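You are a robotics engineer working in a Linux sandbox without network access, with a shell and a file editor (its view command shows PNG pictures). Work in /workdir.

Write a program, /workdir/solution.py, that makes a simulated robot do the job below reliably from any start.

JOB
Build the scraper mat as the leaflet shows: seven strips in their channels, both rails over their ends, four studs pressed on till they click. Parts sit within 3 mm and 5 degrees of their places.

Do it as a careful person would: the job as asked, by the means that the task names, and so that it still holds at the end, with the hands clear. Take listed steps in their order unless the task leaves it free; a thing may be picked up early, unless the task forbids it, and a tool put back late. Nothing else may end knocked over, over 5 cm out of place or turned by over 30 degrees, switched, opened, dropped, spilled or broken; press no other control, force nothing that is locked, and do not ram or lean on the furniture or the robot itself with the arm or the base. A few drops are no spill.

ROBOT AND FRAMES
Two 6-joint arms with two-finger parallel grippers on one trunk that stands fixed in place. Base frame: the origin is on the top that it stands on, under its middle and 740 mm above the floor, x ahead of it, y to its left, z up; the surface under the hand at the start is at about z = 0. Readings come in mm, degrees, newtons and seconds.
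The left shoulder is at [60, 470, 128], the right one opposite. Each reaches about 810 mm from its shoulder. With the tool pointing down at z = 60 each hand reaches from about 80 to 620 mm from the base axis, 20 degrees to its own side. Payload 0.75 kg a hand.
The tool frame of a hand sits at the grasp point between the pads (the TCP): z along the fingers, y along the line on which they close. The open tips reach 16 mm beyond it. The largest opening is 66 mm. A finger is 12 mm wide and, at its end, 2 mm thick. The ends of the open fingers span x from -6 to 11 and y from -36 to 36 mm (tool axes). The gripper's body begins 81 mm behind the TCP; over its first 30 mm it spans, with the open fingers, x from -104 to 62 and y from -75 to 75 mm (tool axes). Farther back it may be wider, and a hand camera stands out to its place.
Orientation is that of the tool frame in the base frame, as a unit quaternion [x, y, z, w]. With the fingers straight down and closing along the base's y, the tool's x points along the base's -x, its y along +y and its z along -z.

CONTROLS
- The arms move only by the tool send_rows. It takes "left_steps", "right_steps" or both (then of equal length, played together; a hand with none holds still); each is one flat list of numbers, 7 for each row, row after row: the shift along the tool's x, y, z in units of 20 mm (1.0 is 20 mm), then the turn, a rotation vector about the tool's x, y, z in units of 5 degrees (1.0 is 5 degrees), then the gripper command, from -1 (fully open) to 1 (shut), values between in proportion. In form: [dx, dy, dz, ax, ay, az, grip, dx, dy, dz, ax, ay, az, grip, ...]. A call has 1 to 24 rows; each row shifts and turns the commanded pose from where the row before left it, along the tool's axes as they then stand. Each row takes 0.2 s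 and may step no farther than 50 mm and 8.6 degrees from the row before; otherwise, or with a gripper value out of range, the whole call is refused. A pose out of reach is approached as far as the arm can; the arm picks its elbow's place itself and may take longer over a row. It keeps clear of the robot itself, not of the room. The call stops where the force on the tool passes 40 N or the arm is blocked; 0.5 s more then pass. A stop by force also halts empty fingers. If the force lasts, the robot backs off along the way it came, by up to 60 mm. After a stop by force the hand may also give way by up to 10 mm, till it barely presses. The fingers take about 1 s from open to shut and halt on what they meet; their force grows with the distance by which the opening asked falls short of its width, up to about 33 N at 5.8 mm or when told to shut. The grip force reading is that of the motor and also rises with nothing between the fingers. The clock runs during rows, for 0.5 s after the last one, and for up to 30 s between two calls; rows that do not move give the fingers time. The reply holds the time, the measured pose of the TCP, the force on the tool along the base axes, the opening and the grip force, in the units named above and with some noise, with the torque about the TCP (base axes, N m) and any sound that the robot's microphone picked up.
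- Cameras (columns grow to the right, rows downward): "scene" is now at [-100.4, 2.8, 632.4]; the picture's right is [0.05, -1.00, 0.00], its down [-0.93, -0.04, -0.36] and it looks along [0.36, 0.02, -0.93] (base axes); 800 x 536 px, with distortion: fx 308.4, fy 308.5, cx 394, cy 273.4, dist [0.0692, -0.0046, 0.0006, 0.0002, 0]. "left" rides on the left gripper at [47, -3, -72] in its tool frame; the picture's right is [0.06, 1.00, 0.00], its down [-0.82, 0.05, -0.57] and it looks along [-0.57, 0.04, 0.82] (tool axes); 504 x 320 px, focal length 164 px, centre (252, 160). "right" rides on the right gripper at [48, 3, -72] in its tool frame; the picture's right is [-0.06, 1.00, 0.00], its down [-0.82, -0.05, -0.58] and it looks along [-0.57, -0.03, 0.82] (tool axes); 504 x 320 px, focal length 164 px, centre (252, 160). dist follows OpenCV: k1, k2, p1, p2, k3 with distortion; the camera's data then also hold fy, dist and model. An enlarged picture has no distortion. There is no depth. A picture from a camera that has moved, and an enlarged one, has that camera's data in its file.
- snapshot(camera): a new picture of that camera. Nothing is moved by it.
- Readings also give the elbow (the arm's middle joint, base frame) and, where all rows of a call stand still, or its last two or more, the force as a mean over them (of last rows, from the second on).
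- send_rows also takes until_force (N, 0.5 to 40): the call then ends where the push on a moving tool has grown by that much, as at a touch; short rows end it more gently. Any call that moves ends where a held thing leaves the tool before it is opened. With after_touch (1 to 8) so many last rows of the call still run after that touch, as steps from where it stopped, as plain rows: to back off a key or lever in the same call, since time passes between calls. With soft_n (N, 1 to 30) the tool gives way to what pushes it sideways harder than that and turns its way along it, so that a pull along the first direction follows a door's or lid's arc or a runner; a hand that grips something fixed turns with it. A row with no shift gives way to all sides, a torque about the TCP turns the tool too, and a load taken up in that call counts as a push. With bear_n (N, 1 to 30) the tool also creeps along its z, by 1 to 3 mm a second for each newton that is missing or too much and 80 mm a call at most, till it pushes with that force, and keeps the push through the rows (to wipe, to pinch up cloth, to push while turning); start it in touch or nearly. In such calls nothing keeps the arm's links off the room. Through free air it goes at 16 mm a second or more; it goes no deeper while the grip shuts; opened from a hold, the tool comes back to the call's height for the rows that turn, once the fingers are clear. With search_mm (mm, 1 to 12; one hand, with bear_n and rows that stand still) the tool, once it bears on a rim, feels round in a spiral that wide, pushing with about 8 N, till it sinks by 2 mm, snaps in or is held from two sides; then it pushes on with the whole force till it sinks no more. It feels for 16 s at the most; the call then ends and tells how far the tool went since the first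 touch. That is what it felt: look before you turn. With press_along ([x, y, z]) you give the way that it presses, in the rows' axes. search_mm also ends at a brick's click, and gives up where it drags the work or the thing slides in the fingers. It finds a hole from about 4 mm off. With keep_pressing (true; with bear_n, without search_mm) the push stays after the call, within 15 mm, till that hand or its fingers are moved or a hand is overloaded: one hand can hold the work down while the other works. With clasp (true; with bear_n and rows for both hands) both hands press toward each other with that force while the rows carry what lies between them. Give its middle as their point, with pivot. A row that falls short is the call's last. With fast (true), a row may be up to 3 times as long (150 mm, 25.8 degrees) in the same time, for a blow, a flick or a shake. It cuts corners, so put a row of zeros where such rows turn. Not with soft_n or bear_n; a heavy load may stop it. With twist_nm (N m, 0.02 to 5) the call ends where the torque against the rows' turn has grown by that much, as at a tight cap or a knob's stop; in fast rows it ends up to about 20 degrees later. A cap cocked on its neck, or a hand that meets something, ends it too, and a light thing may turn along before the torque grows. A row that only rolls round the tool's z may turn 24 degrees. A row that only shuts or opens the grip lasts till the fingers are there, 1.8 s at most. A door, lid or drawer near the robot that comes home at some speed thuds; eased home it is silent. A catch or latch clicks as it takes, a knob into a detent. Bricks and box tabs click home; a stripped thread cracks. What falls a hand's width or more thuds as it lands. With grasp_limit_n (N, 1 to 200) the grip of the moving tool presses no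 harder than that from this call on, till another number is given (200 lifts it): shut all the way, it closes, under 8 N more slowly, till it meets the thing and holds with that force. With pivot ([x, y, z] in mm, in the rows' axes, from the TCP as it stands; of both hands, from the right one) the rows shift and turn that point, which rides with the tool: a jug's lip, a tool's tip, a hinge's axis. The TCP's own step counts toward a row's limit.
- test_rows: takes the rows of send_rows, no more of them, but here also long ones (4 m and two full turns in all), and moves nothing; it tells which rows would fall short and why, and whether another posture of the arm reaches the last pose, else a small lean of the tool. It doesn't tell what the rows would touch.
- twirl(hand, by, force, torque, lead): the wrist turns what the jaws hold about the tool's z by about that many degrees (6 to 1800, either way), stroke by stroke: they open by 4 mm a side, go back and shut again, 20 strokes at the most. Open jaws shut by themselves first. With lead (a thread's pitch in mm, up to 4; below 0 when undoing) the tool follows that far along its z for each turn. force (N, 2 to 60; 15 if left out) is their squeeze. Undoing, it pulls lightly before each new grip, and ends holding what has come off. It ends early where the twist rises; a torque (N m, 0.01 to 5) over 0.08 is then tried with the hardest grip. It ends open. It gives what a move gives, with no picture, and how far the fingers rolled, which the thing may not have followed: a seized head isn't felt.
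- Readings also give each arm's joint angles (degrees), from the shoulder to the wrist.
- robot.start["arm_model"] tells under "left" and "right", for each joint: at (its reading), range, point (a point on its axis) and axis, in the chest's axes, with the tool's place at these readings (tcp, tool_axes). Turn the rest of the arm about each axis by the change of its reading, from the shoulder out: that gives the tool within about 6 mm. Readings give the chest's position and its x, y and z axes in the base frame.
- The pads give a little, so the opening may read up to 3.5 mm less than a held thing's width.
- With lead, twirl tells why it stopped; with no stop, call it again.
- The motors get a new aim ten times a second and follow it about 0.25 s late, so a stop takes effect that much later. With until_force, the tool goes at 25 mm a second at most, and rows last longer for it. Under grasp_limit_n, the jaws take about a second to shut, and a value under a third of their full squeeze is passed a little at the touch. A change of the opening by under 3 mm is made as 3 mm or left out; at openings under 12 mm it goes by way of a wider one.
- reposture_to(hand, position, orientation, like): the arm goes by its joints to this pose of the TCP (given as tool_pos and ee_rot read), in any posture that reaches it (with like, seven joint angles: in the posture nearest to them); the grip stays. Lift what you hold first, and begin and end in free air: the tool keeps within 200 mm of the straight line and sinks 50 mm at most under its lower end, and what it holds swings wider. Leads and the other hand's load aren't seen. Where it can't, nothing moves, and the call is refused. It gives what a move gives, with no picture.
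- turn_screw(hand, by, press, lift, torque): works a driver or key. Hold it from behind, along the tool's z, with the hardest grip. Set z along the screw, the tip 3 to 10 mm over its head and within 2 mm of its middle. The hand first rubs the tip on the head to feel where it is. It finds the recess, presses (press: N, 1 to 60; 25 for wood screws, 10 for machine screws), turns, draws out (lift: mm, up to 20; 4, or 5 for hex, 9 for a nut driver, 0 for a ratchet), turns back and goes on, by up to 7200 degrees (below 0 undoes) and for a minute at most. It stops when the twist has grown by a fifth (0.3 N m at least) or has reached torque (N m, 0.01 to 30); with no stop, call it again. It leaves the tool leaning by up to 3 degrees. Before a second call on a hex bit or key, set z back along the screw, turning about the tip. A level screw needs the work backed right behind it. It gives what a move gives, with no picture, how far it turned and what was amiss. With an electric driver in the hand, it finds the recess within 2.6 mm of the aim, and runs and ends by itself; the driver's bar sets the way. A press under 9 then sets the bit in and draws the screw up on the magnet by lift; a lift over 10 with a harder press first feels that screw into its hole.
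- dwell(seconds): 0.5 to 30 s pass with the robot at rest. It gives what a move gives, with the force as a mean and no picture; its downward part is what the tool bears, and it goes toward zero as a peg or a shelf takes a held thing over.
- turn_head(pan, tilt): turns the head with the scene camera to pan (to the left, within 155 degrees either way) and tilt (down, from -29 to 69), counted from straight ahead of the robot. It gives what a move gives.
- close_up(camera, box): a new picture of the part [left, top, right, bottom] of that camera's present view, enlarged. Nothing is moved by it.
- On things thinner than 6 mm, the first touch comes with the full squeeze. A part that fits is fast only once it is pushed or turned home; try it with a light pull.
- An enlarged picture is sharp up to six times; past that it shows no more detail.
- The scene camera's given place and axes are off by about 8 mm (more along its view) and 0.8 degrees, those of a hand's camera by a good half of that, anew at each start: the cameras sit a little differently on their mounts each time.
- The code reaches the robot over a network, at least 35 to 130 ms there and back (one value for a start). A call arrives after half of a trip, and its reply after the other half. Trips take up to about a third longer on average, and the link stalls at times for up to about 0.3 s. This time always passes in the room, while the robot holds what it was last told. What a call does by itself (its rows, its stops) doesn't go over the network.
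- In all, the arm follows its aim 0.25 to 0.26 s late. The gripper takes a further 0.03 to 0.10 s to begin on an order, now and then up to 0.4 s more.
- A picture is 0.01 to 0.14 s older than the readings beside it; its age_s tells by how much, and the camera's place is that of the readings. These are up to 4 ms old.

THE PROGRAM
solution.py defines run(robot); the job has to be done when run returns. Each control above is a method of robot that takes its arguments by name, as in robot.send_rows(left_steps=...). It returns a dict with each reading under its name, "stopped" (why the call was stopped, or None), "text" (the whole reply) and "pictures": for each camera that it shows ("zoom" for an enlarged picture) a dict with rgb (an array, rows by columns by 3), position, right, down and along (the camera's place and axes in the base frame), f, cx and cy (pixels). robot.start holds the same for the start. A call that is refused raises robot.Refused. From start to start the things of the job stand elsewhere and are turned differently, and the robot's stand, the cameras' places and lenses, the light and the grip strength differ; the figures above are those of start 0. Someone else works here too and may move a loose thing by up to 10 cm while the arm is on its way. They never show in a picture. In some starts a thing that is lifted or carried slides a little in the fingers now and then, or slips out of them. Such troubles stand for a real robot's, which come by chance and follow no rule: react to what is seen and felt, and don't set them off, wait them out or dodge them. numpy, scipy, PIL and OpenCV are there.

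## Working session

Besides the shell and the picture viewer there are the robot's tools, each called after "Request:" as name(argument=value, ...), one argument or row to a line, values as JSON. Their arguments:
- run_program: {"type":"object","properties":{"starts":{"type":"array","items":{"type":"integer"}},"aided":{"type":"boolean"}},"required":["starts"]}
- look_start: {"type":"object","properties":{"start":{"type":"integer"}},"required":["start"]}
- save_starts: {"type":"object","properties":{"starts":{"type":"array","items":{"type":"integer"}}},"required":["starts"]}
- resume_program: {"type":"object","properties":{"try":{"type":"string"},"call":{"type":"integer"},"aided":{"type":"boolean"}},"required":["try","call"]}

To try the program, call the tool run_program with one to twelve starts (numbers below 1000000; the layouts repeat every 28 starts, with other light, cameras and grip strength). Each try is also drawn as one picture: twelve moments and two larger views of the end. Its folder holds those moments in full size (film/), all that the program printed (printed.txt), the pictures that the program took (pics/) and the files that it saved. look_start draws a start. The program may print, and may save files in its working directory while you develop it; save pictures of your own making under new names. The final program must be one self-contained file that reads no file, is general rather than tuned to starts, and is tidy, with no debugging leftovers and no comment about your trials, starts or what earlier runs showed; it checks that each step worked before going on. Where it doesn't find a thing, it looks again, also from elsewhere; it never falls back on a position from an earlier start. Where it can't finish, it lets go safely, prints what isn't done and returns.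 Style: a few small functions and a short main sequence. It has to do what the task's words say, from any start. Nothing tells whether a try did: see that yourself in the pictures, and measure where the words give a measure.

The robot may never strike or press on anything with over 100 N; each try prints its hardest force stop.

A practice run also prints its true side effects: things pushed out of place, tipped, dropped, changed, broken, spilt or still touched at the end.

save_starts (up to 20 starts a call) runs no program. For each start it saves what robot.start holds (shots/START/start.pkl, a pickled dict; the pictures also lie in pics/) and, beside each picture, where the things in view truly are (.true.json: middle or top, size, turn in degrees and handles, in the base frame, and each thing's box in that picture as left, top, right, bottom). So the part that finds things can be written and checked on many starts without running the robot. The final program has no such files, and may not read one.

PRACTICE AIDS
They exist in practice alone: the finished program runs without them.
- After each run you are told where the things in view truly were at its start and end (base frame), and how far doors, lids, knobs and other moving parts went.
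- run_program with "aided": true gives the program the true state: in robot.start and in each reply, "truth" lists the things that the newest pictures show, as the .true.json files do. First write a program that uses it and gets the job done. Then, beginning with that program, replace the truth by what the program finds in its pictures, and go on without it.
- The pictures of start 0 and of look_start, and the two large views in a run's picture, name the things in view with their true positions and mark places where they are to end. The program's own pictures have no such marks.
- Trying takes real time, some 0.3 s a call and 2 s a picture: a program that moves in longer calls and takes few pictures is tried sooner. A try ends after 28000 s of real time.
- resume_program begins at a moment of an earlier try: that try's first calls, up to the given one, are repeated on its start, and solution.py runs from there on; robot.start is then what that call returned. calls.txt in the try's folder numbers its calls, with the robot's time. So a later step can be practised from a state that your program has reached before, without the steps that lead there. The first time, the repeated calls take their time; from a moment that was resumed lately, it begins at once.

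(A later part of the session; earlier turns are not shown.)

```bash
cd /workdir; cat src/b_find.py src/c_arm.py
```

```text
# ---------------------------------------------------------------- finding things

# Brightness, redness and blueness against the table's, how much they vary, and the patch that has them.
COLOURS = {"bed": ((-1.2, -0.05, 0.17), (0.45, 0.15, 0.1), (250, 300, 10)),
           "leaflet": ((0.3, -0.02, 0.09), (0.45, 0.15, 0.05), (40, 420, 0)),
           "green": ((-0.9, -0.43, 0.02), (0.6, 0.18, 0.2), (180, 22, 16)),
           "red": ((-1.0, 0.8, -0.38), (0.6, 0.3, 0.25), (180, 22, 16)),
           "brush": ((-1.4, -0.03, 0.13), (0.45, 0.15, 0.1), (180, 22, 16)),
           "grey": ((-0.6, -0.03, 0.14), (0.25, 0.15, 0.06), (180, 22, 16)),
           "rail": ((0.15, -0.02, 0.11), (0.4, 0.15, 0.045), (300, 28, 8)),
           "stud": ((-0.5, 0.18, -1.2), (0.6, 0.25, 0.45), (20, 20, 8))}
CELL = 4.0
TABLE = np.stack(np.meshgrid(np.arange(-140, 760, CELL), np.arange(-860, 860, CELL), [0.0],
                             indexing="ij"), -1)[:, :, 0]


def tints(view, points):
    return np.log(view.sample(view.project(points))) @ TINTS.T


def table_tint(view):
    """The table's colour in this picture: the commonest among the lighter and warmer ones."""
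    middle = TABLE[50:180:2, 70:-70:2]
    seen = tints(view, middle)[view.shows(middle)]
    seen = seen[seen[:, 0] > np.percentile(seen[:, 0], 30)]
    return np.median(seen[seen[:, 2] < np.percentile(seen[:, 2], 70)], 0)


def likeness(view, kind, points):
    colour, spread, _ = COLOURS[kind]
    return np.exp(-0.5 * np.square((tints(view, points) - table_tint(view) - colour) / spread).sum(-1))


def candidates(view, kind, known):
    """Poses, the best first, where a patch of this kind's colour and size shows."""
    length, width, height = COLOURS[kind][2]
    points = TABLE + [0, 0, height]
    free = view.shows(points) & (np.hypot(points[..., 0] - 60, abs(points[..., 1]) - 380) < 720)
    solids = view.solids + [solid for thing in known for solid in thing.solids()]
    free[free] = ~hidden(view.pose[:3, 3], points[free], solids)
    alike = (likeness(view, kind, points) * free).astype(np.float32)
    metal = likeness(view, "rail", TABLE + [0, 0, 6]).astype(np.float32)
    span = int(np.hypot(length, width) / 2 / CELL) + 8
    grid = np.stack(np.mgrid[-span:span + 1, -span:span + 1, 0:1], -1)[:, :, 0] * CELL
    turns = {"stud": [0], "bed": range(-45, 45, 3), "leaflet": range(-30, 30, 2)}.get(kind, range(-90, 90, 3))
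    scores = []
    for turn in turns:
        x, y, _ = np.moveaxis(apply(pose(rz=-turn), grid), -1, 0)
        out = np.maximum(abs(x - (kind == "leaflet") * length / 2) - length / 2, abs(y) - width / 2)
        inside, around = out < 0, (out > 8) & (out < 20) & ((x < length) | (kind != "leaflet"))
        score = cv2.filter2D(alike, -1, inside / inside.sum() - around / around.sum())
        if kind in STRIPS:
            tabs = (abs(abs(x) - 105) < 9) & (abs(y) < 10)
            score *= 0.5 + np.minimum(0.5, cv2.filter2D(metal, -1, tabs / tabs.sum()))
        scores.append(score)
    best, which = np.max(scores, 0), np.argmax(scores, 0)
    peaks = np.argwhere((best == ndimage.maximum_filter(best, 9)) & (best > 0.3))
    return [pose(*TABLE[i, j], rz=turns[which[i, j]]) for i, j in sorted(peaks, key=lambda p: -best[tuple(p)])[:8]]


def refit(thing, views, others, spread, tries=40):
    """Moves the thing to where the pictures show it. Gives the shares of its ends and sides that they bear out."""
    move, match, _ = align([(view, view.edges([thing], others)) for view in views], thing.pose, np.array(spread), tries)
    thing.pose = move @ thing.pose
    return match


def sliding(mm, degrees):
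    """The spread of something that stays flat on its support."""
    return [mm, mm, 0.01, 0.01, 0.01, degrees]


def apart(kind, a, b):
    """The farthest that any point of such a thing lies apart at two poses."""
    points = outline(kind)[:, :3] * (kind != "stud")
    return norm(apply(a, points) - apply(b, points), axis=1).max()


def lies_there(thing, view, others, within):
    """Whether the picture shows the thing where it is thought to be."""
    seen = Thing(thing.kind, thing.pose, thing.on_bed)
    match = refit(seen, [view], [other for other in others if other is not thing], sliding(2, 0.7))
    return match.min() > 0.55 and apart(thing.kind, seen.pose, thing.pose) < within


class Head:
    """The scene camera. Its errors are measured on the bed, whose shape is known."""

    def __init__(self, robot):
        self.robot, self.error = robot, np.eye(4)

    def turn(self, pan=0, tilt=60):
        self.robot.turn_head(pan=pan, tilt=tilt)
        self.lens = self.robot.snapshot(camera="scene")["pictures"]["scene"]

    def view(self, points=None):
        """A new picture: the whole view, or enlarged round these points."""
        lens = self.lens
        size = np.array(lens["rgb"].shape[1::-1])
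        middle, half = size / 2, size / 2
        if points is not None:
            seen = apply(inv(View(lens).given @ self.error), points)
            matrix = np.array([[lens["f"], 0, lens["cx"]], [0, lens["f"], lens["cy"]], [0, 0, 1]])
            uv = cv2.projectPoints(seen, np.zeros(3), np.zeros(3), matrix, lens.get("dist"))[0][:, 0]
            half = half * np.clip(((np.ptp(uv, axis=0) + 30) / size).max(), 1 / 6, 1)
            middle = np.clip((uv.min(0) + uv.max(0)) / 2, half, size - half)
        box = [int(v) for v in np.r_[middle - half, middle + half]]
        view = View(self.robot.close_up(camera="scene", box=box)["pictures"]["zoom"])
        view.pose = view.given @ self.error
        return view

    def close_up(self, thing):
        return self.view(apply(thing.pose, outline(thing.kind)[:, :3]))

    def find_bed(self):
        for place in candidates(self.view(), "bed", []):
            bed = Thing("bed", place)
            view = self.close_up(bed)
            refit(bed, [view], [], sliding(6, 2), 100)
            for _ in range(2):
                if refit(bed, [view], [], [5, 5, 8, 0.8, 0.8, 0.8]).min() < 0.7:
                    break
                view.pose = level(bed.pose) @ inv(bed.pose) @ view.pose
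                bed.pose = level(bed.pose)
            else:
                self.error = inv(view.given) @ view.pose
                return bed

    def search(self, whole, kind, count, known):
        """Up to so many things of this kind that are not yet known."""
        found = []
        for place in candidates(whole, kind, known) if count > 0 else ():
            thing = Thing(kind, place)
            if len(found) == count or any(norm(t.pose[:2, 3] - place[:2, 3]) < 16 for t in known + found):
                continue
            if refit(thing, [whole], known + found, sliding(8, 2), 100).min() > 0.45:
                if refit(thing, [self.close_up(thing)], known + found, sliding(2, 0.7)).min() > 0.5:
                    found.append(thing)
        return found


# ---------------------------------------------------------------- arms

JOINTS = [0, 1, 3, 4, 5, 6]
TIPS = pose(4, 0, 16)                                   # the hand's frame in the tool's
RAISED = pose(z=50)                                     # how high above its place a part is carried
PLAY = np.array([0.14, 1.03, 0.33, 0.1, 0.14, 0.1])     # how far friction holds each joint back
GIVE = np.array([0, 0.0124, 0.0145, 0.03, 0.03, 0])     # how soft the joints are
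FULL_SPAN = 590                                         # from shoulder to wrist, with some bend left
BODY = np.array([(x, y, z) for x, y in ((-108, 35), (-108, -35), (58, 35), (58, -35), (-35, 75), (-35, -75),
                                        (35, 75), (35, -75)) for z in (-97, -127)]
                + [(x, y, z) for x, y, z in ((20, 30, -40), (-20, 30, -40), (20, -30, -40), (-20, -30, -40), (55, 0, -80))])
UNKNOWN = np.diag(np.square([2, 2, 2, 3, 3, 3, 2, 2, 2, 0.4, 0.4, 0.4, 10, 10, 2, 0.25, 0.25, 0.8] + [0] * 6))
BLUR = np.diag(np.square([0.2, 0.2, 0.2, 0.06, 0.06, 0.06]))      # what a picture can't resolve
SLIDE = np.diag(np.square([1.5, 0.1, 0.6, 0.2, 1.5, 0.1]))        # how a part may shift in the fingers


class Trouble(Exception):
    """A step has not worked."""


def carried(T):
    """Takes a small move along a frame's axes to the same move along its parent's."""
    R = T[:3, :3]
    return np.block([[R, np.cross(T[:3, 3], R.T).T * np.pi / 180], [np.zeros((3, 3)), R]])


class Arm:
    """One arm. Its poses are those of the hand as the hand's camera finds it, not as it reads."""

    def __init__(self, robot, side):
        self.robot, self.side, self.readings = robot, side, robot.start
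        model, chest = robot.start["arm_model"][side], np.array(robot.start["chest position"])
        self.zero, self.range, points, axes = (np.array(model[k])[JOINTS] for k in ("at", "range", "point", "axis"))
        self.points, self.axes = points + chest, axes / norm(axes, axis=1, keepdims=True)
        self.rest = frame(model["tool_axes"], model["tcp"] + chest)
        self.shoulder = self.points[1]
        self.home = pose(300, self.shoulder[1], 280) @ DOWN
        self.mount = inv(self.tool(self.joints) @ TIPS) @ View(robot.start["pictures"][side]).given
        self.error = np.zeros(18)       # of the joints' zeros, of the hand on the wrist, of the arm's stand
        self.doubt = UNKNOWN.copy()     # of these, and of the held part's pose in the fingers
        self.sag, self.slack = np.array([0, 1.3, 0.3, 0, 0, 0]), np.zeros(6)
        self.plan, self.aim = self.joints, None
        self.opening, self.held, self.grip, self.clicked = 66.0, None, None, False
        self.seed = self.solve(self.home, self.plan)

    @property
    def joints(self):
        return np.array(self.readings[self.side + "_joint angles"])[JOINTS]

    @property
    def gap(self):
        return self.readings[self.side + "_finger_gap"]

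    def tool(self, q, rates=False):
        """The tool's pose at these joint readings, and if asked how each joint moves it."""
        T, screws = np.eye(4), []
        for axis, point, angle in zip(self.axes, self.points, np.radians(q - self.zero)):
            screws.append([T[:3, :3] @ axis, apply(T, point)])
            step = np.eye(4)
            step[:3, :3] = cv2.Rodrigues(axis * angle)[0]
            step[:3, 3] = point - step[:3, :3] @ point
            T = T @ step
        T = T @ self.rest
        axes, points = np.transpose(screws, (1, 0, 2))
        return (T, carried(inv(T)) @ np.c_[np.cross(points, axes) * np.pi / 180, axes].T) if rates else T

    def hand(self, q=None):
        q = self.joints if q is None else q
        return pose(*self.error[12:]) @ self.tool(q + self.error[:6]) @ TIPS @ pose(*self.error[6:12])

    def solve(self, hand, q):
        """The joint readings, near q, that put the hand at this pose."""
        wanted = inv(pose(*self.error[12:])) @ hand @ inv(TIPS @ pose(*self.error[6:12]))
        q = q + self.error[:6]
        for _ in range(60):
            T, rates = self.tool(q, True)
            step = np.linalg.solve(rates.T @ rates + 1e-4 * np.eye(6), rates.T @ six(inv(T) @ wanted))
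            q = q + step * min(1, 12 / abs(step).max())
            if abs(step).max() < 0.01:
                break
        q[5] = (q[5] + 180) % 360 - 180
        return q - self.error[:6]

    def span(self, hand):
        return norm(apply(hand, (0, 0, -216)) - self.shoulder)

    def strain(self, hand, things):
        """How awkward it is to come down to this pose; infinite where it can't be done."""
        span = self.span(RAISED @ hand)
        room = clearance(apply(hand, BODY), things).min() if span < FULL_SPAN else 0
        if room < 8:
            return np.inf
        q = self.solve(hand, self.seed)
        if min(*(q - self.range[:, 0]), *(self.range[:, 1] - q), q[4] - 15) < 8:
            return np.inf
        return (max(0, span - 540) / 25) ** 2 + (q[5] / 100) ** 2 + (max(0, 30 - room) / 10) ** 2

    def command(self, q):
        """The pose to command for these joint readings: each joint is led by its sag and its play."""
        lead = self.slack * PLAY - self.sag
        lead[1] += (0.23 * self.slack[1] - 0.47) * (norm(self.tool(q)[:2, 3] - self.shoulder[:2]) - 450) / 150
        return self.tool(q + lead)

    def anchor(self, hand):
        """Goes there by the joints, which also sets the commanded pose afresh."""
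        plan = self.solve(hand, self.plan)
        aim = self.command(plan)
        self.readings = self.robot.reposture_to(hand=self.side, position=aim[:3, 3].tolist(),
                                                orientation=Rotation.from_matrix(aim[:3, :3]).as_quat().tolist())
        self.plan, self.aim = plan, aim
        self.settle()

    def row(self, q):
        """The row that takes the arm to q."""
        self.slack = np.clip(self.slack + (q - self.plan) / 0.04, -1, 1)
        aim = self.command(q)
        step = six(inv(self.aim) @ aim) / [20, 20, 20, 5, 5, 5]
        self.plan, self.aim = q, aim
        return [*step.tolist(), 1 - self.opening / 33]

    def send(self, rows, **options):
        for i in range(0, len(rows), 24):
            self.readings = self.robot.send_rows(**{self.side + "_steps": sum(rows[i:i + 24], [])}, **options)
            self.clicked |= any(sound in self.readings["text"] for sound in ("snap", "click"))
            if self.held:
                self.held.pose = self.hand() @ self.grip
            if self.readings["stopped"]:
                self.plan, self.slack, self.aim = self.joints, np.zeros(6), self.tool(self.joints)
                raise Trouble(self.readings["stopped"])

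    def path(self, poses, step):
        """The joint readings along straight lines through these poses."""
        path = [self.plan]
        for hand in poses:
            first, last = path[-1], self.solve(hand, path[-1])
            start = self.hand(first)
            way = six(inv(start) @ hand)
            count = int(max(norm(way[:3]) / step, norm(way[3:]) / min(5, step / 2), abs(last - first).max() / 5) + 1)
            for share in np.arange(1, count + 1) / count:
                share += 0.3 * (share * share * (3 - 2 * share) - share)
                q = first + share * (last - first)
                between = self.hand(q)
                between[:3, 3] = start[:3, 3] + share * (hand[:3, 3] - start[:3, 3])
                path.append(self.solve(between, q))
        return path[1:]

    def move(self, *poses, step=22):
        way = six(inv(self.hand(self.plan)) @ poses[-1])
        self.doubt += UNKNOWN * min(0.01, norm(way * [1, 1, 1, 2, 2, 2]) / 30000)
        self.send([self.row(q) for q in self.path(poses, step)])

    def travel(self, goal, things):
        """Goes to a pose above the work by the route that keeps best clear of the tall things."""
        points = BODY if self.held is None else np.vstack([BODY, apply(self.grip, outline(self.held.kind)[::4, :3])])
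        tall = [thing for thing in things if thing.kind in ("robot", "leaflet")]
        start, routes = self.hand(self.plan), [[goal]]
        for x, y in ((280, 0.5), (340, 0.7)):
            hubs = [frame(T[:3, :3].T, (x, y * self.shoulder[1], min(start[2, 3], goal[2, 3]))) for T in (start, goal)]
            routes += [[hubs[0], goal], [hubs[1], goal], [*hubs, goal]]

        def risk(route):
            rooms = [clearance(apply(self.hand(q), points), tall).min() for q in self.path(route, 22)]
            return len(rooms) + np.square(np.maximum(0, 35 - np.array(rooms))).sum() / 10

        self.move(*min(routes, key=risk))
        self.settle()

    def push(self, base, newtons):
        """Presses straight down: each joint is led from its place by as much as that force bends it."""
        T, rates = self.tool(base, True)
        goal = base - newtons * GIVE * (T[2, :3] @ rates[:3])
        count = int(abs(goal - self.plan).max() / (0.15 if newtons else 0.6)) + 1
        self.send([self.row(q) for q in np.linspace(self.plan, goal, count + 1)[1:]])

    def withdraw(self):
        """Rises from wherever a mishap has left the arm."""
        with suppress(Trouble, self.robot.Refused):
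            hand = self.hand()
            self.move(pose(z=max(10, 85 - hand[2, 3])) @ hand, step=10)
            self.anchor(self.hand())

    def settle(self):
        """In free air: takes the place where the arm has come to rest as that of its command."""
        self.sag = self.sag + self.joints - self.plan
        self.plan = self.joints

    def reach(self, hand, within=1.0, step=22):
        """Goes to a pose in free air and corrects till it is there."""
        for _ in range(5):
            self.move(hand, step=step)
            if self.readings[self.side + "_force"][2] > 16 and self.hand()[2, 3] > hand[2, 3] + 3:
                raise Trouble("something is in the way")
            self.settle()
            if norm(six(inv(hand) @ self.hand()) * [1, 1, 1, 1, 1.5, 1.5]) < within:
                break

    def fingers(self, opening):
        self.opening = opening
        self.send([self.row(self.plan)])

    def grips(self, thing):
        return -4 < self.gap - SIZES[thing.kind][0] < 2

    def rise(self):
        self.move(RAISED @ self.hand(), step=10)
        self.settle()

    def let_go(self):
        self.held, self.plan, self.slack = None, self.joints, np.zeros(6)
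        self.fingers(self.gap + 10)
        self.settle()
        self.rise()

    def view(self, enlarged=False):
        box = [126, 90, 378, 250] if enlarged else [0, 0, 504, 320]
        return self.attach(View(self.robot.close_up(camera=self.side, box=box)["pictures"]["zoom"]))

    def attach(self, view):
        """Puts the hand's picture, and the part in the hand, where the hand is now known to be."""
        hand = self.hand()
        view.pose, view.solids = hand @ self.mount, [(hand, solid) for solid in finger_solids(self.gap)]
        if self.held:
            self.held.pose = hand @ self.grip
        return view

    def solids(self):
        return [(self.hand(), solid) for solid in finger_solids(self.gap) + [block(83, 75, -200, -85, (-25, 0))]]

    def find_fingers(self):
        """Measures how the camera sits on the hand, from pictures of the fingers at several openings."""
        sightings = []
        for opening in (66, 38, 14):
            self.fingers(opening)
            view, edges = self.view(True), finger_edges(self.gap)
            view.pose = self.mount
            sightings.append((view, edges[view.shows(edges[:, :3])]))
        for _ in range(2):
            move, match, _ = align(sightings, np.eye(4), np.array([5, 5, 5, 0.4, 0.4, 0.4]), 300)
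            self.mount = inv(move) @ self.mount
            for view, _ in sightings:
                view.pose = self.mount
        return match.min() > 0.6

    def rates(self):
        """How the errors move the hand along its own axes."""
        joints = carried(inv(TIPS)) @ self.tool(self.joints + self.error[:6], True)[1]
        return np.hstack([joints, np.eye(6), carried(inv(self.hand())), np.zeros((6, 6))])

    def learn(self, view, edges, pivot, rates, tries):
        """One step of a Kalman filter on the errors; rates tell how they move the edges about the pivot."""
        doubt = rates @ self.doubt @ rates.T + BLUR
        spread = 1.5 * np.sqrt(np.diag(doubt)) + [1, 1, 1, 0.3, 0.3, 0.3]
        move, match, firm = align([(view, edges)], pivot, spread, tries)
        shift = six(inv(pivot) @ move @ pivot)
        if match.mean() < 0.5 or abs(shift / spread).max() > 4:
            return np.zeros(2)
        told = firm - np.diag(1 / spread ** 2)
        gain = self.doubt @ rates.T @ inv(told @ doubt + np.eye(6))
        change = gain @ firm @ shift
        self.error, self.doubt = self.error + change[:18], self.doubt - gain @ told @ rates @ self.doubt
        if self.held:
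            self.grip = self.grip @ pose(*change[18:])
        return match

    def look(self, marks, others):
        """Finds the hand's true pose from the things in its picture. Gives the picture."""
        view = self.view()
        self.doubt[6:12, 6:12] += BLUR
        for tries in (200, 1):
            edges = view.edges(marks, others)
            if len(edges) > 10 and not self.learn(view, edges, self.hand(), -self.rates(), tries).any():
                self.doubt += 0.02 * UNKNOWN
                raise Trouble("the hand's camera doesn't show what it should")
            self.attach(view)
        return view

    def take(self, thing, hold):
        """The closing fingers have centred the thing and set it straight between them."""
        self.held = thing
        self.grip = inv(hold) @ pose(*six(hold @ inv(self.hand()) @ thing.pose) * [1, 0, 1, 0, 1, 0])
        self.doubt[18:], self.doubt[:, 18:] = 0, 0
        self.doubt[18:, 18:] = 0.3 ** 2 * np.eye(6)

    def watch_part(self, view, above, others):
        """Finds how the part now sits in the fingers, in the hand's picture and in one from above."""
        for slide in (SLIDE, 16 * SLIDE):
            self.doubt[18:, 18:] += slide
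            matches = []
            for picture in (view, above):
                above.solids = self.solids()
                rates = np.eye(6, 24, 18) + (picture is above) * carried(inv(self.grip)) @ self.rates()
                matches.append(self.learn(picture, picture.edges([self.held], others), self.held.pose, rates, 100))
                self.attach(view)
            if np.max(matches, 0).min() > 0.6:
                return
        raise Trouble("the part doesn't show in the fingers")
```

```bash
cd /workdir; cat src/d_plan.py src/e_job.py
```

```text
# ---------------------------------------------------------------- planning

PARTS = {"green": 1, "red": 2, "brush": 2, "grey": 2, "rail": 2, "stud": 4}
# The width between the fingers, how high their tips take the part, and its height.
SIZES = {"rail": (32, 3.5, 8), "stud": (20, 5, 12), **{kind: (22, 12, 22) for kind in STRIPS}}
RELAY = 5.0     # the cost of laying a part down on the way


@dataclass
class Carry:
    """An arm takes a thing from where it lies to a goal."""
    cost: float
    arm: Arm = None
    thing: Thing = None
    lean: float = 0
    tilt: float = 0
    source: np.ndarray = None
    goal: np.ndarray = None


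def grasp(kind, lean, tilt=0):
    """The hand's pose in the part's frame: it leans along the part, and may tilt across it to keep off a wall."""
    return pose(z=SIZES[kind][1], rx=tilt) @ pose(ry=lean) @ DOWN


def finger_room(hand, opening, things):
    backs = [(x * (5 + 0.37 * h), y * (opening / 2 + 1.4 + 0.43 * h), -h) for x, y, h in product((1, -1), (1, -1), (0, 10, 20))]
    return clearance(apply(hand, backs), things).min()


def best_way_round(arm, kind, lean, place, things, tilts=(0,)):
    """A part is the same when turned; gives the least cost of holding it at this place, with its pose and the tilt."""
    options = []
    for turn, tilt in product(range(0, 360, 20 if kind == "stud" else 180), tilts):
        hand = place @ pose(rz=turn) @ grasp(kind, lean, tilt)
        cost = arm.strain(hand, things)
        if cost < np.inf:
            cost += (max(0, 3 - finger_room(hand, SIZES[kind][0] + 10, things)) / 4) ** 2
        options.append((cost + (lean / 22) ** 2 + (tilt / 8) ** 2, place @ pose(rz=turn), tilt))
    return min(options, key=lambda option: option[0])


def cheapest(carries):
    return min(carries, key=lambda carry: carry.cost)


def best_carry(arm, thing, goal, things):
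    others = [other for other in things if other is not thing]
    carries = [Carry(np.inf)]
    tilts = (0, 8, -8, 15, -15) if thing.kind in STRIPS else (0,)
    for lean in (0, 12, -12, 24, -24, 34, -34, 44):
        if 2 * (lean / 22) ** 2 < min(carry.cost for carry in carries):
            taking, source, tilt = best_way_round(arm, thing.kind, lean, thing.pose, others, tilts)
            if taking < np.inf:
                placing, end, _ = best_way_round(arm, thing.kind, lean, goal, others)
                carries.append(Carry(taking + placing, arm, thing, lean, tilt, source, end))
    return cheapest(carries)


def free_spots(thing, things):
    """The roomiest places on the table between the two arms."""
    others = [other for other in things if other is not thing]
    points = outline(thing.kind)[::2, :3] * [1, 1, 0] + [0, 0, 3]
    spots = [pose(x, y, rz=turn) for x in range(110, 400, 20) for y in range(-160, 161, 20)
             for turn in ([0] if thing.kind == "stud" else range(0, 180, 30))]
    rooms = [clearance(apply(spot, points), others).min() for spot in spots]
    ranked = sorted(zip(rooms, spots), key=lambda r: norm(r[1][:2, 3] - (130, 0)) / 10 - min(r[0], 35))
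    chosen = []
    for room, spot in ranked:
        if room > 10 and all(norm(spot[:2, 3] - other[:2, 3]) > 50 for other in chosen):
            chosen.append(spot)
    return chosen[:3]


def next_carry(arms, parts, goal, things):
    """The best carry of one of these parts to the goal, or else to a spot from where it is easier."""
    options = [(carry.cost, carry) for part in parts for arm in arms for carry in [best_carry(arm, part, goal, things)]]
    if min(cost for cost, _ in options) > RELAY:
        for part in parts:
            others = [other for other in things if other is not part]
            for spot in free_spots(part, things):
                first = cheapest(best_carry(arm, part, spot, things) for arm in arms)
                second = cheapest(best_carry(arm, Thing(part.kind, spot), goal, others) for arm in arms)
                options.append((max(first.cost, second.cost) + RELAY, first))
    cost, carry = min(options, key=lambda option: option[0])
    if cost == np.inf:
        raise Trouble("no arm reaches it")
    return carry


# ---------------------------------------------------------------- the job

STEPS = ([(STRIPS[abs(k)], pose(0, PITCH * k, CHANNEL_FLOOR)) for k in (0, 1, -1, 2, -2, 3, -3)]
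         + [("rail", pose(x, 0, BED_TOP, rz=90)) for x in (PIN_X, -PIN_X)]
         + [("stud", pose(x, y, RAIL_TOP)) for x, y in PINS])
ASKEW = [3, 3, 8, 6, 3, 1.5]        # how far off a part may lie that hasn't gone into its place
SPIRAL = [pose(r * np.cos(a), r * np.sin(a)) for r, a in zip(np.linspace(1, 3, 18), np.arange(18) * np.pi / 4)]


class Scene:
    """What is known of the table."""

    def __init__(self, robot):
        self.head, self.stand = Head(robot), Thing("robot", pose())
        self.head.turn()
        self.bed, self.above = self.head.find_bed(), None
        self.fitted, self.loose = [], []
        if not self.bed:
            raise Trouble("the bed isn't to be seen")

    @property
    def mat(self):
        return [self.bed] + self.fitted

    @property
    def things(self):
        return self.mat + self.loose + [self.stand]

    def marks(self, arm):
        """What the hand can take its bearings from."""
        return self.mat + [t for t in self.loose if t.kind in PARTS and t is not arm.held and not t.on_bed]

    def follow_bed(self, arm=None):
        """The bed isn't fixed: finds it again, and moves what lies on it along. Gives the picture."""
        view = self.head.close_up(self.bed)
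        view.solids = arm.solids() if arm else []
        seen = Thing("bed", self.bed.pose)
        if refit(seen, [view], self.things, sliding(2, 0.5)).mean() > 0.6:
            move = seen.pose @ inv(self.bed.pose)
            for thing in self.mat + [t for t in self.loose if t.on_bed]:
                thing.pose = move @ thing.pose
        elif not arm:
            raise Trouble("the bed has moved")
        return view

    def shows_in_place(self, part):
        self.above = self.follow_bed()
        return lies_there(part, self.above, self.things, 2.5)

    def survey(self):
        """Checks where everything lies, and searches for what is missing."""
        self.above, whole = self.follow_bed(), self.head.view()
        for thing in list(self.loose):
            if thing.on_bed:
                found = refit(thing, [self.above], self.things, ASKEW, 200).min() > 0.5
            else:
                found = lies_there(thing, whole, self.things, 3)
            if not found:
                self.loose.remove(thing)
        for kind, count in {"leaflet": 1, **PARTS}.items():
            self.loose += self.head.search(whole, kind, count - sum(t.kind == kind for t in self.things), self.things)


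def aim_at(scene, arm, thing):
    """Finds the hand's place, and that of the thing under it."""
    view = arm.look(scene.marks(arm) + [thing] * thing.on_bed, scene.things)
    views, spread = ([view, scene.above], ASKEW) if thing.on_bed else ([view], sliding(2, 0.5))
    if refit(thing, views, scene.things, spread)[1] < 0.5:
        raise Trouble(f"the {thing.kind} is no longer there")


def pick(scene, carry):
    arm, thing = carry.arm, carry.thing
    width, tips, height = SIZES[thing.kind]
    hold = grasp(thing.kind, carry.lean, carry.tilt)
    thing.pose = carry.source
    room = finger_room(thing.pose @ hold, width + 11, [other for other in scene.things if other is not thing])
    arm.opening = width + 11 + np.clip(room - 4, 0, 10)
    arm.travel(pose(z=72 - tips) @ thing.pose @ hold, scene.things)
    aim_at(scene, arm, thing)
    arm.reach(pose(z=height - tips + 8) @ thing.pose @ hold, 2.5)
    aim_at(scene, arm, thing)
    arm.reach(thing.pose @ hold, 1.5, 5)
    arm.fingers(0)
    if not arm.grips(thing):
        raise Trouble("the grasp has missed")
    arm.take(thing, grasp(thing.kind, carry.lean))
    arm.rise()


def sight(scene, arm, bed_hidden=False):
    """Measures afresh where the bed, the hand and the part in it are."""
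    above = scene.follow_bed(arm)
    arm.watch_part(arm.view() if bed_hidden else arm.look(scene.mat, scene.things), above, scene.things)


def put_down(scene, arm, spot):
    thing = arm.held
    with suppress(Trouble):
        arm.watch_part(arm.look(scene.marks(arm), scene.things), scene.head.close_up(thing), scene.things)
    arm.reach(pose(z=8) @ spot @ inv(arm.grip), 3, 10)
    arm.move(pose(z=-2) @ spot @ inv(arm.grip), step=4)
    arm.let_go()
    thing.pose, thing.on_bed = spot, bool(spot[2, 3] > 1)


def lay_strip(scene, arm, place, turn):
    """Sets one corner into the channel, slides it home against the walls and lays the strip flat."""
    side = np.sign(arm.shoulder[1])

    def at(end, wall, depth, pitch, roll):
        corner = pose(115.8 - end, side * (12.6 - wall), BED_TOP - CHANNEL_FLOOR - depth)
        tilted = corner @ pose(ry=pitch) @ pose(rx=-side * roll) @ pose(-115, -side * 12, 0)
        return scene.bed.pose @ place @ tilted @ turn @ inv(arm.grip)

    arm.reach(at(4, 5, -10, 2, 12), 2, 10)
    sight(scene, arm)
    arm.reach(at(4, 5, -6, 2, 12), 1.2)
    for stage in ((4, 5, 6, 2, 12), (-3, 5, 6.5, 2, 12), (-3, 5, 6.5, 0, 12), (-2, -2.5, 7, 0, 12), (-1, -1.5, 8, 0, 0)):
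        arm.move(at(*stage), step=4)


def thread_on(scene, arm, place, turn):
    """Lowers a rail or a stud over the pins, feeling round where it comes to stand on them."""
    def at(height, shift=pose()):
        return pose(z=height - place[2, 3]) @ scene.bed.pose @ place @ shift @ turn @ inv(arm.grip)

    def on_pins():
        return arm.held.pose[2, 3] < PIN_TOP - 2.5

    arm.reach(at(PIN_TOP + 10), 2, 10)
    for _ in range(3):
        for within in (1, 0.8):
            sight(scene, arm, arm.held.kind == "rail")
            arm.reach(at(PIN_TOP + 3), within)
        arm.move(at(PIN_TOP - 3), step=2)
        arm.move(at(16), step=3)
        for i in range(0, len(SPIRAL), 3):
            if not on_pins():
                arm.move(*[at(17, shift) for shift in SPIRAL[i:i + 3]], step=2)
        if on_pins():
            return
        arm.move(at(PIN_TOP + 10), step=4)
        arm.settle()
    raise Trouble("it doesn't go over the pins")


def press(arm, stud, lean):
    """Presses a stud with the shut fingertips, harder and harder, till it clicks."""
    arm.opening, arm.clicked = 0, False
    for _ in range(3):
        tips = stud.pose @ pose(-4 * np.sign(lean), 0, 14, ry=lean) @ DOWN
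        arm.reach(pose(z=14) @ tips, 2, 10)
        arm.fingers(0)
        arm.reach(pose(z=6) @ tips, 1)
        arm.move(pose(z=-5) @ tips, step=2)
        base = arm.joints
        try:
            for newtons in range(10, 44, 3):
                if not arm.clicked:
                    arm.push(base, newtons)
            arm.push(base, 0)
            arm.rise()
        except Trouble:
            arm.withdraw()
        if arm.clicked:
            return
    raise Trouble("the stud doesn't click")


def raised_end(scene, rail, place):
    """Where one end of a rail still stands on its pin while the other has gone down, if it does."""
    ends = [scene.bed.pose @ place @ pose(x) for x in (PIN_Y, -PIN_Y)]
    holes = apply(rail.pose, [(PIN_Y, 0, 0), (-PIN_Y, 0, 0)])
    low, high = sorted(((holes[norm(holes - end[:3, 3], axis=1).argmin()] - end[:3, 3], end) for end in ends),
                       key=lambda pair: pair[0][2])
    if low[0][2] < 8 and norm(low[0][:2]) < 5 and norm(high[0][:2]) < 8:
        return high[1]


def coax_rail(scene, arms, rail, end):
    """Rocks the raised end of a rail between the open fingers, till it drops over its pin."""
    raised = Thing("rail", pose(z=PIN_TOP - BED_TOP - 1) @ end)
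    carry = cheapest(best_carry(arm, raised, raised.pose, [t for t in scene.things if t is not rail]) for arm in arms)
    arm, cage = carry.arm, carry.source @ grasp("rail", carry.lean)
    arm.opening = 44
    arm.travel(RAISED @ cage, scene.things)
    arm.look(scene.mat + [rail], scene.things)
    arm.reach(cage, 1.5, 5)
    arm.move(*[cage @ pose(y=y) for y in (10, -10, 0)], step=1.5)
    arm.rise()


def assemble(scene, carry, place):
    """Carries a part to its place on the bed and fits it there."""
    arm, part = carry.arm, carry.thing
    turn = inv(scene.bed.pose @ place) @ carry.goal
    inward = 0.4 * (scene.bed.pose[:2, 3] - carry.goal[:2, 3]) * (part.kind == "rail")      # for a good view
    arm.travel(pose(*inward) @ RAISED @ carry.goal @ inv(arm.grip), scene.things)
    part.on_bed = True
    sight(scene, arm)
    (lay_strip if part.kind in STRIPS else thread_on)(scene, arm, place, turn)
    arm.let_go()
    part.pose = scene.bed.pose @ place @ turn
    if part.kind == "stud":
        press(arm, part, carry.lean)


def recover(scene, arm, source):
    """After a mishap: lays a part that is still held back where it came from."""
    arm.withdraw()
    if arm.held and arm.grips(arm.held):
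        arm.travel(RAISED @ source @ inv(arm.grip), scene.things)
        put_down(scene, arm, source)
    arm.held = None


def attempt(scene, arms, kind, place):
    """One go at a step. Gives the part if it was brought to its place."""
    parts = [thing for thing in scene.loose if thing.kind == kind]
    if not parts:
        raise Trouble("it isn't to be found")
    parts = [part for part in parts if part.on_bed] or parts
    end = raised_end(scene, parts[0], place) if kind == "rail" else None
    if end is not None:
        coax_rail(scene, arms, parts[0], end)
        parts[0].pose = scene.bed.pose @ place
        return parts[0]
    carry = next_carry(arms, parts, scene.bed.pose @ place, scene.things)
    try:
        pick(scene, carry)
        if carry.goal[2, 3] > 1:
            assemble(scene, carry, place)
            return carry.thing
        carry.arm.travel(RAISED @ carry.goal @ inv(carry.arm.grip), scene.things)
        put_down(scene, carry.arm, carry.goal)
    except Trouble as trouble:
        print(f"{kind}: {trouble}; trying again")
        recover(scene, carry.arm, carry.source)


def park(arms, things):
    for arm in arms:
        if norm(arm.hand()[:3, 3] - arm.home[:3, 3]) > 60:
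            arm.travel(arm.home, things)


def do_step(scene, arms, kind, place):
    for _ in range(7):
        scene.survey()
        part = attempt(scene, arms, kind, place)
        park(arms, scene.things)
        if part and scene.shows_in_place(part):
            scene.loose.remove(part)
            scene.fitted.append(part)
            return
    raise Trouble("it doesn't go into its place")


def run(robot):
    arms = [Arm(robot, side) for side in ("left", "right")]
    for arm in arms:
        arm.anchor(arm.home)
        if not arm.find_fingers(): say('FINGERS FAILED')
    scene = Scene(robot)
    try:
        for kind, place in STEPS:
            do_step(scene, arms, kind, place)
    except Trouble as trouble:
        print(f"Not done from the {kind} on: {trouble}")
```

```bash
cd /workdir; cat dev/hook.py dev/rp.py dev/sum.sh dev/t8.py dev/t6.py; ls; ls runs 2>/dev/null | tail -30
```

```text
# ======================= development only
import pickle,time as _t,json as _j
np.set_printoptions(precision=1,suppress=True,linewidth=220)
LOG=[];NPIC=[0];CALL=[0]
def say(*a):
    with open('log.txt','a') as f: print(f'[{CALL[0]}]',*a,file=f)
class Rec:
    def __init__(s,robot): s.robot=robot;s.start=robot.start;s.Refused=robot.Refused
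    def __getattr__(s,n):
        def f(**k):
            try: r=getattr(s.robot,n)(**k)
            except Exception as e: say('REFUSED',n,e);raise
            CALL[0]+=1
            if r.get('stopped'): say('STOPPED',r['stopped'])
            for l in r.get('text','').split('\n'):
                if l.strip() and 'joints allow' not in l and 'stops so far' not in l and not l.startswith(('left_','right_','clock','chest','head pan')) and n in('send_rows','dwell','reposture_to'): say('TEXT',l[:300])
            return r
        return f
_vi=View.__init__
def _v(s,*a,**k): _vi(s,*a,**k);s.call=CALL[0]
View.__init__=_v
def trace(name,show,after=None):
    f=globals()[name]
    def g(*a,**k):
        say(name.upper(),*show(*a))
        try: r=f(*a,**k)
        except Trouble as t: say('TROUBLE in',name,t);raise
        if after: say(name.upper(),'->',*after(r,*a))
        return r
    globals()[name]=g
def onbed(sc,t): return six(inv(sc.bed.pose)@t.pose)
trace('pick',lambda sc,c:(c.arm.side,c.thing.kind,c.lean,c.tilt,'cost %.1f'%c.cost,six(c.source),six(c.goal)),lambda r,sc,c:(six(grasp(c.thing.kind,c.lean)@c.arm.grip),))
trace('sight',lambda *a:(),lambda r,sc,arm,*a:(onbed(sc,arm.held),'grip',six(DOWN@arm.grip)))
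trace('put_down',lambda sc,arm,spot:(six(spot),))
trace('lay_strip',lambda *a:(),lambda r,sc,arm,*a:(onbed(sc,arm.held),))
trace('thread_on',lambda *a:(),lambda r,sc,arm,*a:(onbed(sc,arm.held),))
trace('press',lambda *a:(),lambda *a:('done',))
trace('coax_rail',lambda sc,arms,rail,end:(onbed(sc,rail),end[:3,3]))
trace('recover',lambda *a:())
trace('do_step',lambda sc,arms,kind,place:(kind,place[:2,3]),lambda *a:('ok',))
_ff=Arm.find_fingers
def _f(s):
    m=s.mount;r=_ff(s);say('FINGERS',s.side,r,six(m@inv(s.mount)));return r
Arm.find_fingers=_f
_push=Arm.push
def _p(s,base,n):
    try: _push(s,base,n)
    finally: say('PUSH',n,np.array(s.readings[s.side+'_force']),s.hand()[:3,3],'CLICK'*s.clicked)
Arm.push=_p
_sip=Scene.shows_in_place
def _si(s,part):
    r=_sip(s,part);say('SEATED',part.kind,r);return r
Scene.shows_in_place=_si
_send=Arm.send
def _s(s,rows,**k):
    try: _send(s,rows,**k)
    finally:
        LOG.append(dict(side=s.side,call=CALL[0],plan=s.plan,q=s.joints,cmd=s.plan-s.sag+s.slack*PLAY,slack=s.slack,F=s.readings[s.side+'_force'],M=s.readings[s.side+'_torque'],rates=s.tool(s.joints,True),hand=s.hand(),held=s.held and s.held.kind))
        d=s.hand()@inv(s.hand(s.plan))
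        say(' ',s.side[0],len(rows),'at',s.hand()[:3,3],'off',s.hand()[:3,3]-s.hand(s.plan)[:3,3],six(d)[3:],'dq',np.array2string(s.joints-s.plan,precision=2),'F',np.array(s.readings[s.side+'_force']),'gap',s.gap,s.readings[s.side+'_gripper_force'],'t',s.readings['clock'])
Arm.send=_s
_learn=Arm.learn
def _l(s,view,edges,pivot,rates,tries):
    h=s.hand();g=s.grip;m=_learn(s,view,edges,pivot,rates,tries)
    say('  learn',s.side[0],tries,'match %.2f %.2f'%tuple(m),len(edges),'shift',s.hand()[:3,3]-h[:3,3],np.array2string(six(s.hand()@inv(h))[3:],precision=2),'' if not s.held else six(inv(g)@s.grip))
    return m
Arm.learn=_l
EV=[]
def th(ts): return [(t.kind,t.pose.copy(),t.on_bed) for t in ts]
def state(s): return dict(side=s.side,q=s.joints,gap=s.gap,mount=s.mount,error=s.error.copy(),doubt=s.doubt.copy(),grip=s.grip,held=s.held and th([s.held])[0],call=CALL[0])
_look=Arm.look
def _lk(s,marks,others):
    EV.append(dict(state(s),what='look',marks=th(marks),others=th([t for t in others if t not in marks and t is not s.held])));return _look(s,marks,others)
Arm.look=_lk
_watch=Arm.watch_part
def _w(s,view,above,others):
    EV.append(dict(state(s),what='watch',above=above.pose,others=th([t for t in others if t is not s.held])));return _watch(s,view,above,others)
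Arm.watch_part=_w
_refit=refit
def refit(thing,views,others,spread,tries=40):
    T=thing.pose;m=_refit(thing,views,others,spread,tries)
    say('  refit',thing.kind,'match %.2f %.2f'%tuple(m),'moved',np.array2string(six(inv(T)@thing.pose),precision=2),'at',six(thing.pose))
    EV.append(dict(what='refit',call=CALL[0],kind=thing.kind,pose=T,on_bed=thing.on_bed,views=[(v.call,v.pose,v.solids) for v in views],others=th([t for t in others if t is not thing]),spread=spread,tries=tries))
    return m
_run=run
def run(robot):
    del STEPS[:FIRST]
    try: _run(Rec(robot))
    finally: pickle.dump(LOG,open('log.pkl','wb'));pickle.dump(EV,open('ev.pkl','wb'))
import sys;sys.path.insert(0,'/workdir/dev')
from dbg import *
exec(''.join(open(f'/workdir/src/{n}.py').read() for n in('a_geom','b_find','c_arm')))
COL=[(255,0,255),(0,255,255),(255,80,0),(255,80,0),(255,0,0),(0,255,0),(0,0,255),(0,160,255)]
def draw(view,edges,k=1,text=''):
    im=cv2.resize((255*(view.rgb[:,:,::-1]/255.)**.7).astype(np.uint8),None,fx=k,fy=k,interpolation=cv2.INTER_CUBIC)
    if len(edges):
        r,n=probe(view,edges,np.eye(4),5);ok=abs(n[:,10])<1.5
        for (u,v),o in zip(view.project(edges[:,:3]),ok): cv2.circle(im,(int(((u+.5)*k-.5)*16),int(((v+.5)*k-.5)*16)),10 if k==1 else 16,(0,255,0) if o else (255,0,255),-1,cv2.LINE_AA,4)
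    cv2.putText(im,text,(5,im.shape[0]-8),0,.6,(0,255,255));return im
def pic(run,n):
    calls=[int(l.split()[0]) for l in open(run+'/calls.txt') if 'close_up' in l or 'snapshot' in l]
    files=sorted((f for f in glob.glob(f'{run}/pics/*.png') if '/000_' not in f),key=lambda f:int(os.path.basename(f).split('_')[0]))
    return View(load_pic(files[calls.index(n)]))
def things(l): return [Thing(*t) for t in l]
class R: pass
def arm_at(run,ev):
    s=int(run.split('start')[1].strip('/'))%28
    r=R();r.start=pickle.load(open(f'/workdir/shots/{s}/start.pkl','rb'));a=Arm(r,ev['side'])
    a.readings=dict(a.readings);q=np.zeros(7);q[JOINTS]=ev['q'];a.readings[a.side+'_joint angles']=q;a.readings[a.side+'_finger_gap']=ev['gap']
    a.mount,a.error,a.doubt,a.grip=ev['mount'],ev['error'].copy(),ev['doubt'].copy(),ev['grip'];a.held=ev['held'] and Thing(*ev['held'])
    return a
def events(run): return pickle.load(open(run+'/ev.pkl','rb'))
def show_look(run,call,k=2):
    ev=[e for e in events(run) if e['what']=='look' and e['call']==call-1][0];a=arm_at(run,ev);v=pic(run,call);a.view=lambda:a.attach(v)
    marks=things(ev['marks']);others=marks+things(ev['others'])+([a.held] if a.held else [])
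    try: a.look(marks,others)
    except Trouble: pass
    return draw(v,v.edges(marks,others),k,f'look {call}')
def show_bed(run,call,k=1):
    ev=[e for e in events(run) if e['what']=='watch' and e['call']==call+1][0];a=arm_at(run,ev);v=pic(run,call);v.pose=ev['above'];v.solids=a.solids()
    ts=things(ev['others']);mat=[t for t in ts if t.on_bed or t.kind=='bed']
    return draw(v,v.edges(mat,ts+[a.held]),k,f'bed {call}')
def show_refit(run,call,kind,k=1,n=0,which=0,crop=True):
    ev=[e for e in events(run) if e['what']=='refit' and e['kind']==kind and e['call']==call][n]
    vs=[]
    for c,p,s in ev['views']: v=pic(run,c);v.pose=p;v.solids=s;vs.append(v)
    t=Thing(kind,ev['pose'],ev['on_bed']);others=things(ev['others']);m=refit(t,vs,others,ev['spread'],ev['tries'])
    v=vs[which];e=v.edges([t],others);im=draw(v,e,k)
    if crop and len(e):
        uv=v.project(e[:,:3])*k;a=np.maximum(uv.min(0)-40*k,0).astype(int);b=(uv.max(0)+40*k).astype(int);im=im[a[1]:b[1],a[0]:b[0]].copy()
    cv2.putText(im,f'{run[-3:]} {call} %.2f %.2f'%tuple(m),(5,18),0,.6,(0,255,255));return im
#!/bin/sh
# summary of runs: sh dev/sum.sh 016
for d in runs/$1_*; do echo "== $d $(grep -c 'DO_STEP -> ok' $d/log.txt) steps"; grep -E "FINGERS .* False|TROUBLE|SEATED .* False|COAX|STOPPED|REFUSED|heard: [^s]" $d/log.txt | grep -v "PUSH 0" | cut -c1-130; done
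import sys,time;sys.path.insert(0,'dev')
from dbg import *
exec(''.join(open(f'src/{n}.py').read() for n in('a_geom','b_find','c_arm','d_plan')))
STEPS = ([(STRIPS[abs(k)], pose(0, PITCH * k, CHANNEL_FLOOR)) for k in (0, 1, -1, 2, -2, 3, -3)]
         + [("rail", pose(x, 0, BED_TOP, rz=90)) for x in (PIN_X, -PIN_X)]
         + [("stud", pose(x, y, RAIL_TOP)) for x, y in PINS])
class R: pass
for s in map(int,sys.argv[1:]):
    r=R();r.start=pickle.load(open(f'shots/{s}/start.pkl','rb'));arms=[Arm(r,x) for x in('left','right')]
    things=[Thing(k,pose(x,y,rz=0 if k=='bed' else a)) for k,x,y,a in truth_list(s)]
    bed=[t for t in things if t.kind=='bed'][0]
    lf=[t for t in json.load(open(f'shots/{s}/pics/000_scene.true.json'))['things'] if t['name']=='leaflet']
    things+=[Thing('robot',pose()),Thing('leaflet',pose(*lf[0]['centre'][:2],rz=lf[0]['yaw']+90)@pose(-96.5) if lf else bed.pose@pose(160))]
    t0=time.time();out=[]
    for kind,place in STEPS:
        goal=bed.pose@place
        for i in range(3):
            try: c=next_carry(arms,[t for t in things if t.kind==kind and not t.on_bed],goal,things)
            except Trouble: out.append(kind+':NONE');break
            c.thing.pose=c.goal;done=c.goal[2,3]>1
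            out.append(f"{kind[:3] if i==0 else '+'}{c.arm.side[0].upper()}{c.lean or ''}:{c.cost:.0f}"+('' if done else '@%d,%d'%tuple(c.goal[:2,3])))
            if done: c.thing.on_bed=True;break
    print(s,'%.0fs'%(time.time()-t0),' '.join(out),flush=True)
import sys;sys.path[:0]=['/workdir/dev','/workdir/src']
from dbg import *;import time
exec(open('src/a_geom.py').read()+open('src/b_find.py').read())
class FH(Head):
    def view(s,points=None):
        vs=[View(z) for z in D['zooms']+[D['scene']]]
        for v in vs: v.pose=v.given@s.error
        return vs[-1] if points is None else next((v for v in vs if v.shows(points).all()),vs[-1])
_r=refit
def refit(t,*a):
    m=_r(t,*a);LOG.append((t.kind,t.pose[:2,3].round(),round(m,2)));return m
for f in sorted(glob.glob('runs/009_*/data.pkl')+glob.glob('runs/010_*/data.pkl')):
    s=int(f.split('start')[1].split('/')[0]);D=pickle.load(open(f,'rb'));LOG=[]
    tl=truth_list(s)
    if s==12: tl[-1]=('bed',345,100,0)
    t0=time.time();h=FH(None);bed=h.find_bed();things=[bed,Thing("robot",pose())];whole=h.view()
    for k,n in dict(leaflet=1,green=1,red=2,brush=2,grey=2,rail=2,stud=4).items(): things+=h.search(whole,k,n,things)
    b=[t for t in tl if t[0]=='bed'][0];W=pose(b[1],b[2])@inv(bed.pose);errs=[]
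    for k,x,y,a in tl:
        e=[np.r_[(W@t.pose)[:2,3]-[x,y],(heading(W@t.pose)-a+90)%180-90 if k!='stud' else 0] for t in things if t.kind==k]
        errs.append(min(e,key=norm) if e else np.full(3,99))
    lf=[six(W@t.pose)[[0,1,5]] for t in things if t.kind=='leaflet']
    print(s,len(things),'bed',six(W)[[0,1,5]],'max',abs(np.array(errs)).max(0),'leaf',lf,'%.1fs'%(time.time()-t0),len(LOG),[l for l in LOG if l[2]<.8])
build.sh
dev
pics
runs
shots
solution.py
src
src_v1
src_v2
src_v3
start0
013_start22
014_start1
014_start18
014_start22
015_start100
015_start101
015_start102
015_start103
015_start104
015_start105
015_start106
015_start107
016_start105
016_start106
016_start107
016_start108
016_start109
016_start110
017_start111
017_start112
017_start113
017_start114
017_start115
017_start116
017_start117
017_start118
017_start119
017_start120
017_start121
017_start122
```

View /workdir/start0/pics/000_scene.png

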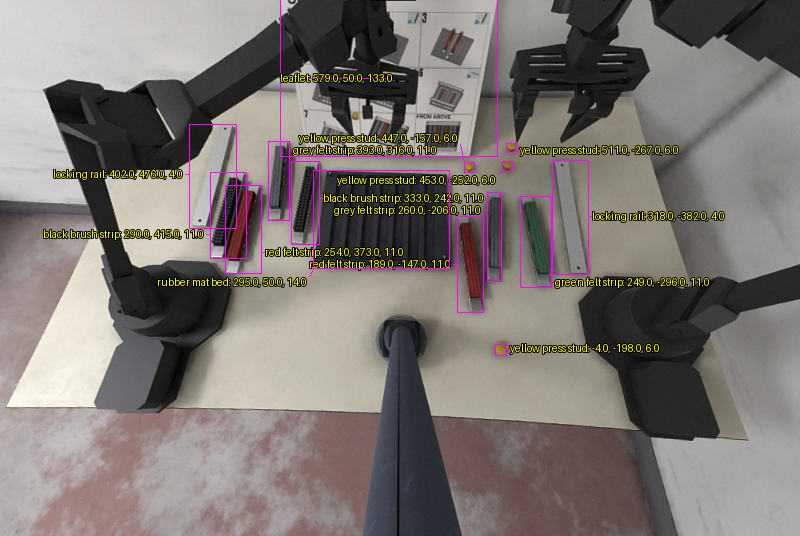

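```bash
cd /workdir; cat dev/dbg.py; ls runs/017_start111; head -60 runs/017_start111/calls.txt; cat runs/017_start111/printed.txt | head -30; ls runs/017_start111/pics | head -30
```

```text
import sys,pickle,json,glob,os
import numpy as np,cv2
np.set_printoptions(precision=2,suppress=True,linewidth=200)
def overlay(view,edges,k=1,W=None,gam=.7,text=''):
    im=cv2.resize((255*(view.rgb[:,:,::-1]/255.)**gam).astype(np.uint8),None,fx=k,fy=k,interpolation=cv2.INTER_CUBIC)
    P=edges[:,:3] if W is None else edges[:,:3]@W[:3,:3].T+W[:3,3]
    for (u,v),l in zip(view.project(P),edges[:,6]):
        if abs(u)<3000 and abs(v)<3000: cv2.circle(im,(int(((u+.5)*k-.5)*16),int(((v+.5)*k-.5)*16)),9 if k==1 else 14,[(255,0,255),(0,255,255),(255,80,0)][int(l)],-1,cv2.LINE_AA,4)
    cv2.putText(im,text,(5,im.shape[0]-8),0,.5,(0,255,0));return im
def sheet(ims,cols,out='/tmp/m.png'):
    h=max(i.shape[0] for i in ims);w=max(i.shape[1] for i in ims)
    ims=[cv2.copyMakeBorder(i,0,h-i.shape[0],0,w-i.shape[1],0) for i in ims]
    while len(ims)%cols: ims.append(np.zeros_like(ims[0]))
    cv2.imwrite(out,np.vstack([np.hstack(ims[i:i+cols]) for i in range(0,len(ims),cols)]))
KIND={'grey felt strip':'grey','black brush strip':'brush','red felt strip':'red','green felt strip':'green','locking rail':'rail','yellow press stud':'stud','rubber mat bed':'bed'}
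def truth_list(s):
    th={}
    for c in ['scene','left','right']:
        for t in json.load(open(f'/workdir/shots/{s%28}/pics/000_{c}.true.json'))['things']: th[(t['name'],tuple(t['centre']))]=t
    out=[(KIND[t['name']],t['centre'][0],t['centre'][1],t['yaw']+(0 if 'rail' in t['name'] else 90)) for t in th.values() if t['name'] in KIND]
    if not any(o[0]=='bed' for o in out): out.append(('bed',345,0,0))
    return out
def load_pic(f):
    d=json.load(open(f.replace('.png','.json')));d={k:(np.array(v) if isinstance(v,list) else v) for k,v in d.items()};d['rgb']=cv2.imread(f)[:,:,::-1];return d
calls.txt
ev.pkl
film
film.png
log.pkl
log.txt
pics
printed.txt
solution.py
1 1.1 s reposture_to
2 1.8 s send_rows
3 1.9 s close_up
4 3.0 s send_rows
5 3.1 s close_up
6 4.2 s send_rows
7 4.3 s close_up
8 5.5 s reposture_to
9 6.2 s send_rows
10 6.3 s close_up
11 7.4 s send_rows
12 7.5 s close_up
13 8.6 s send_rows
14 8.7 s close_up
15 9.8 s turn_head
16 9.9 s snapshot
17 9.9 s close_up
18 10.3 s close_up
19 10.6 s close_up
20 10.7 s close_up
21 11.1 s close_up
22 11.9 s close_up
23 12.8 s close_up
24 12.9 s close_up
25 13.9 s close_up
26 13.9 s close_up
27 15.0 s close_up
28 15.1 s close_up
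29 16.0 s close_up
30 16.1 s close_up
31 16.6 s close_up
32 16.7 s close_up
33 16.7 s close_up
34 16.8 s close_up
35 20.1 s send_rows
36 20.2 s close_up
37 21.2 s send_rows
38 21.2 s close_up
39 22.6 s send_rows
40 23.8 s send_rows
41 25.3 s send_rows
42 27.4 s send_rows
43 28.6 s send_rows
44 29.4 s reposture_to
45 32.3 s send_rows
46 32.3 s close_up
47 32.5 s close_up
green: stopped in row 4 (right hand): the held thing left the tool; the commanded pose is now the measured one; trying again
Not done from the green on: it isn't to be found
000_left.json
000_left.png
000_right.json
000_right.png
000_scene.json
000_scene.png
003_zoom.json
003_zoom.png
005_zoom.json
005_zoom.png
007_zoom.json
007_zoom.png
011_zoom.json
011_zoom.png
013_zoom.json
013_zoom.png
015_zoom.json
015_zoom.png
017_scene.json
017_scene.png
018_zoom.json
018_zoom.png
019_zoom.json
019_zoom.png
020_zoom.json
020_zoom.png
021_zoom.json
021_zoom.png
022_zoom.json
022_zoom.png
```

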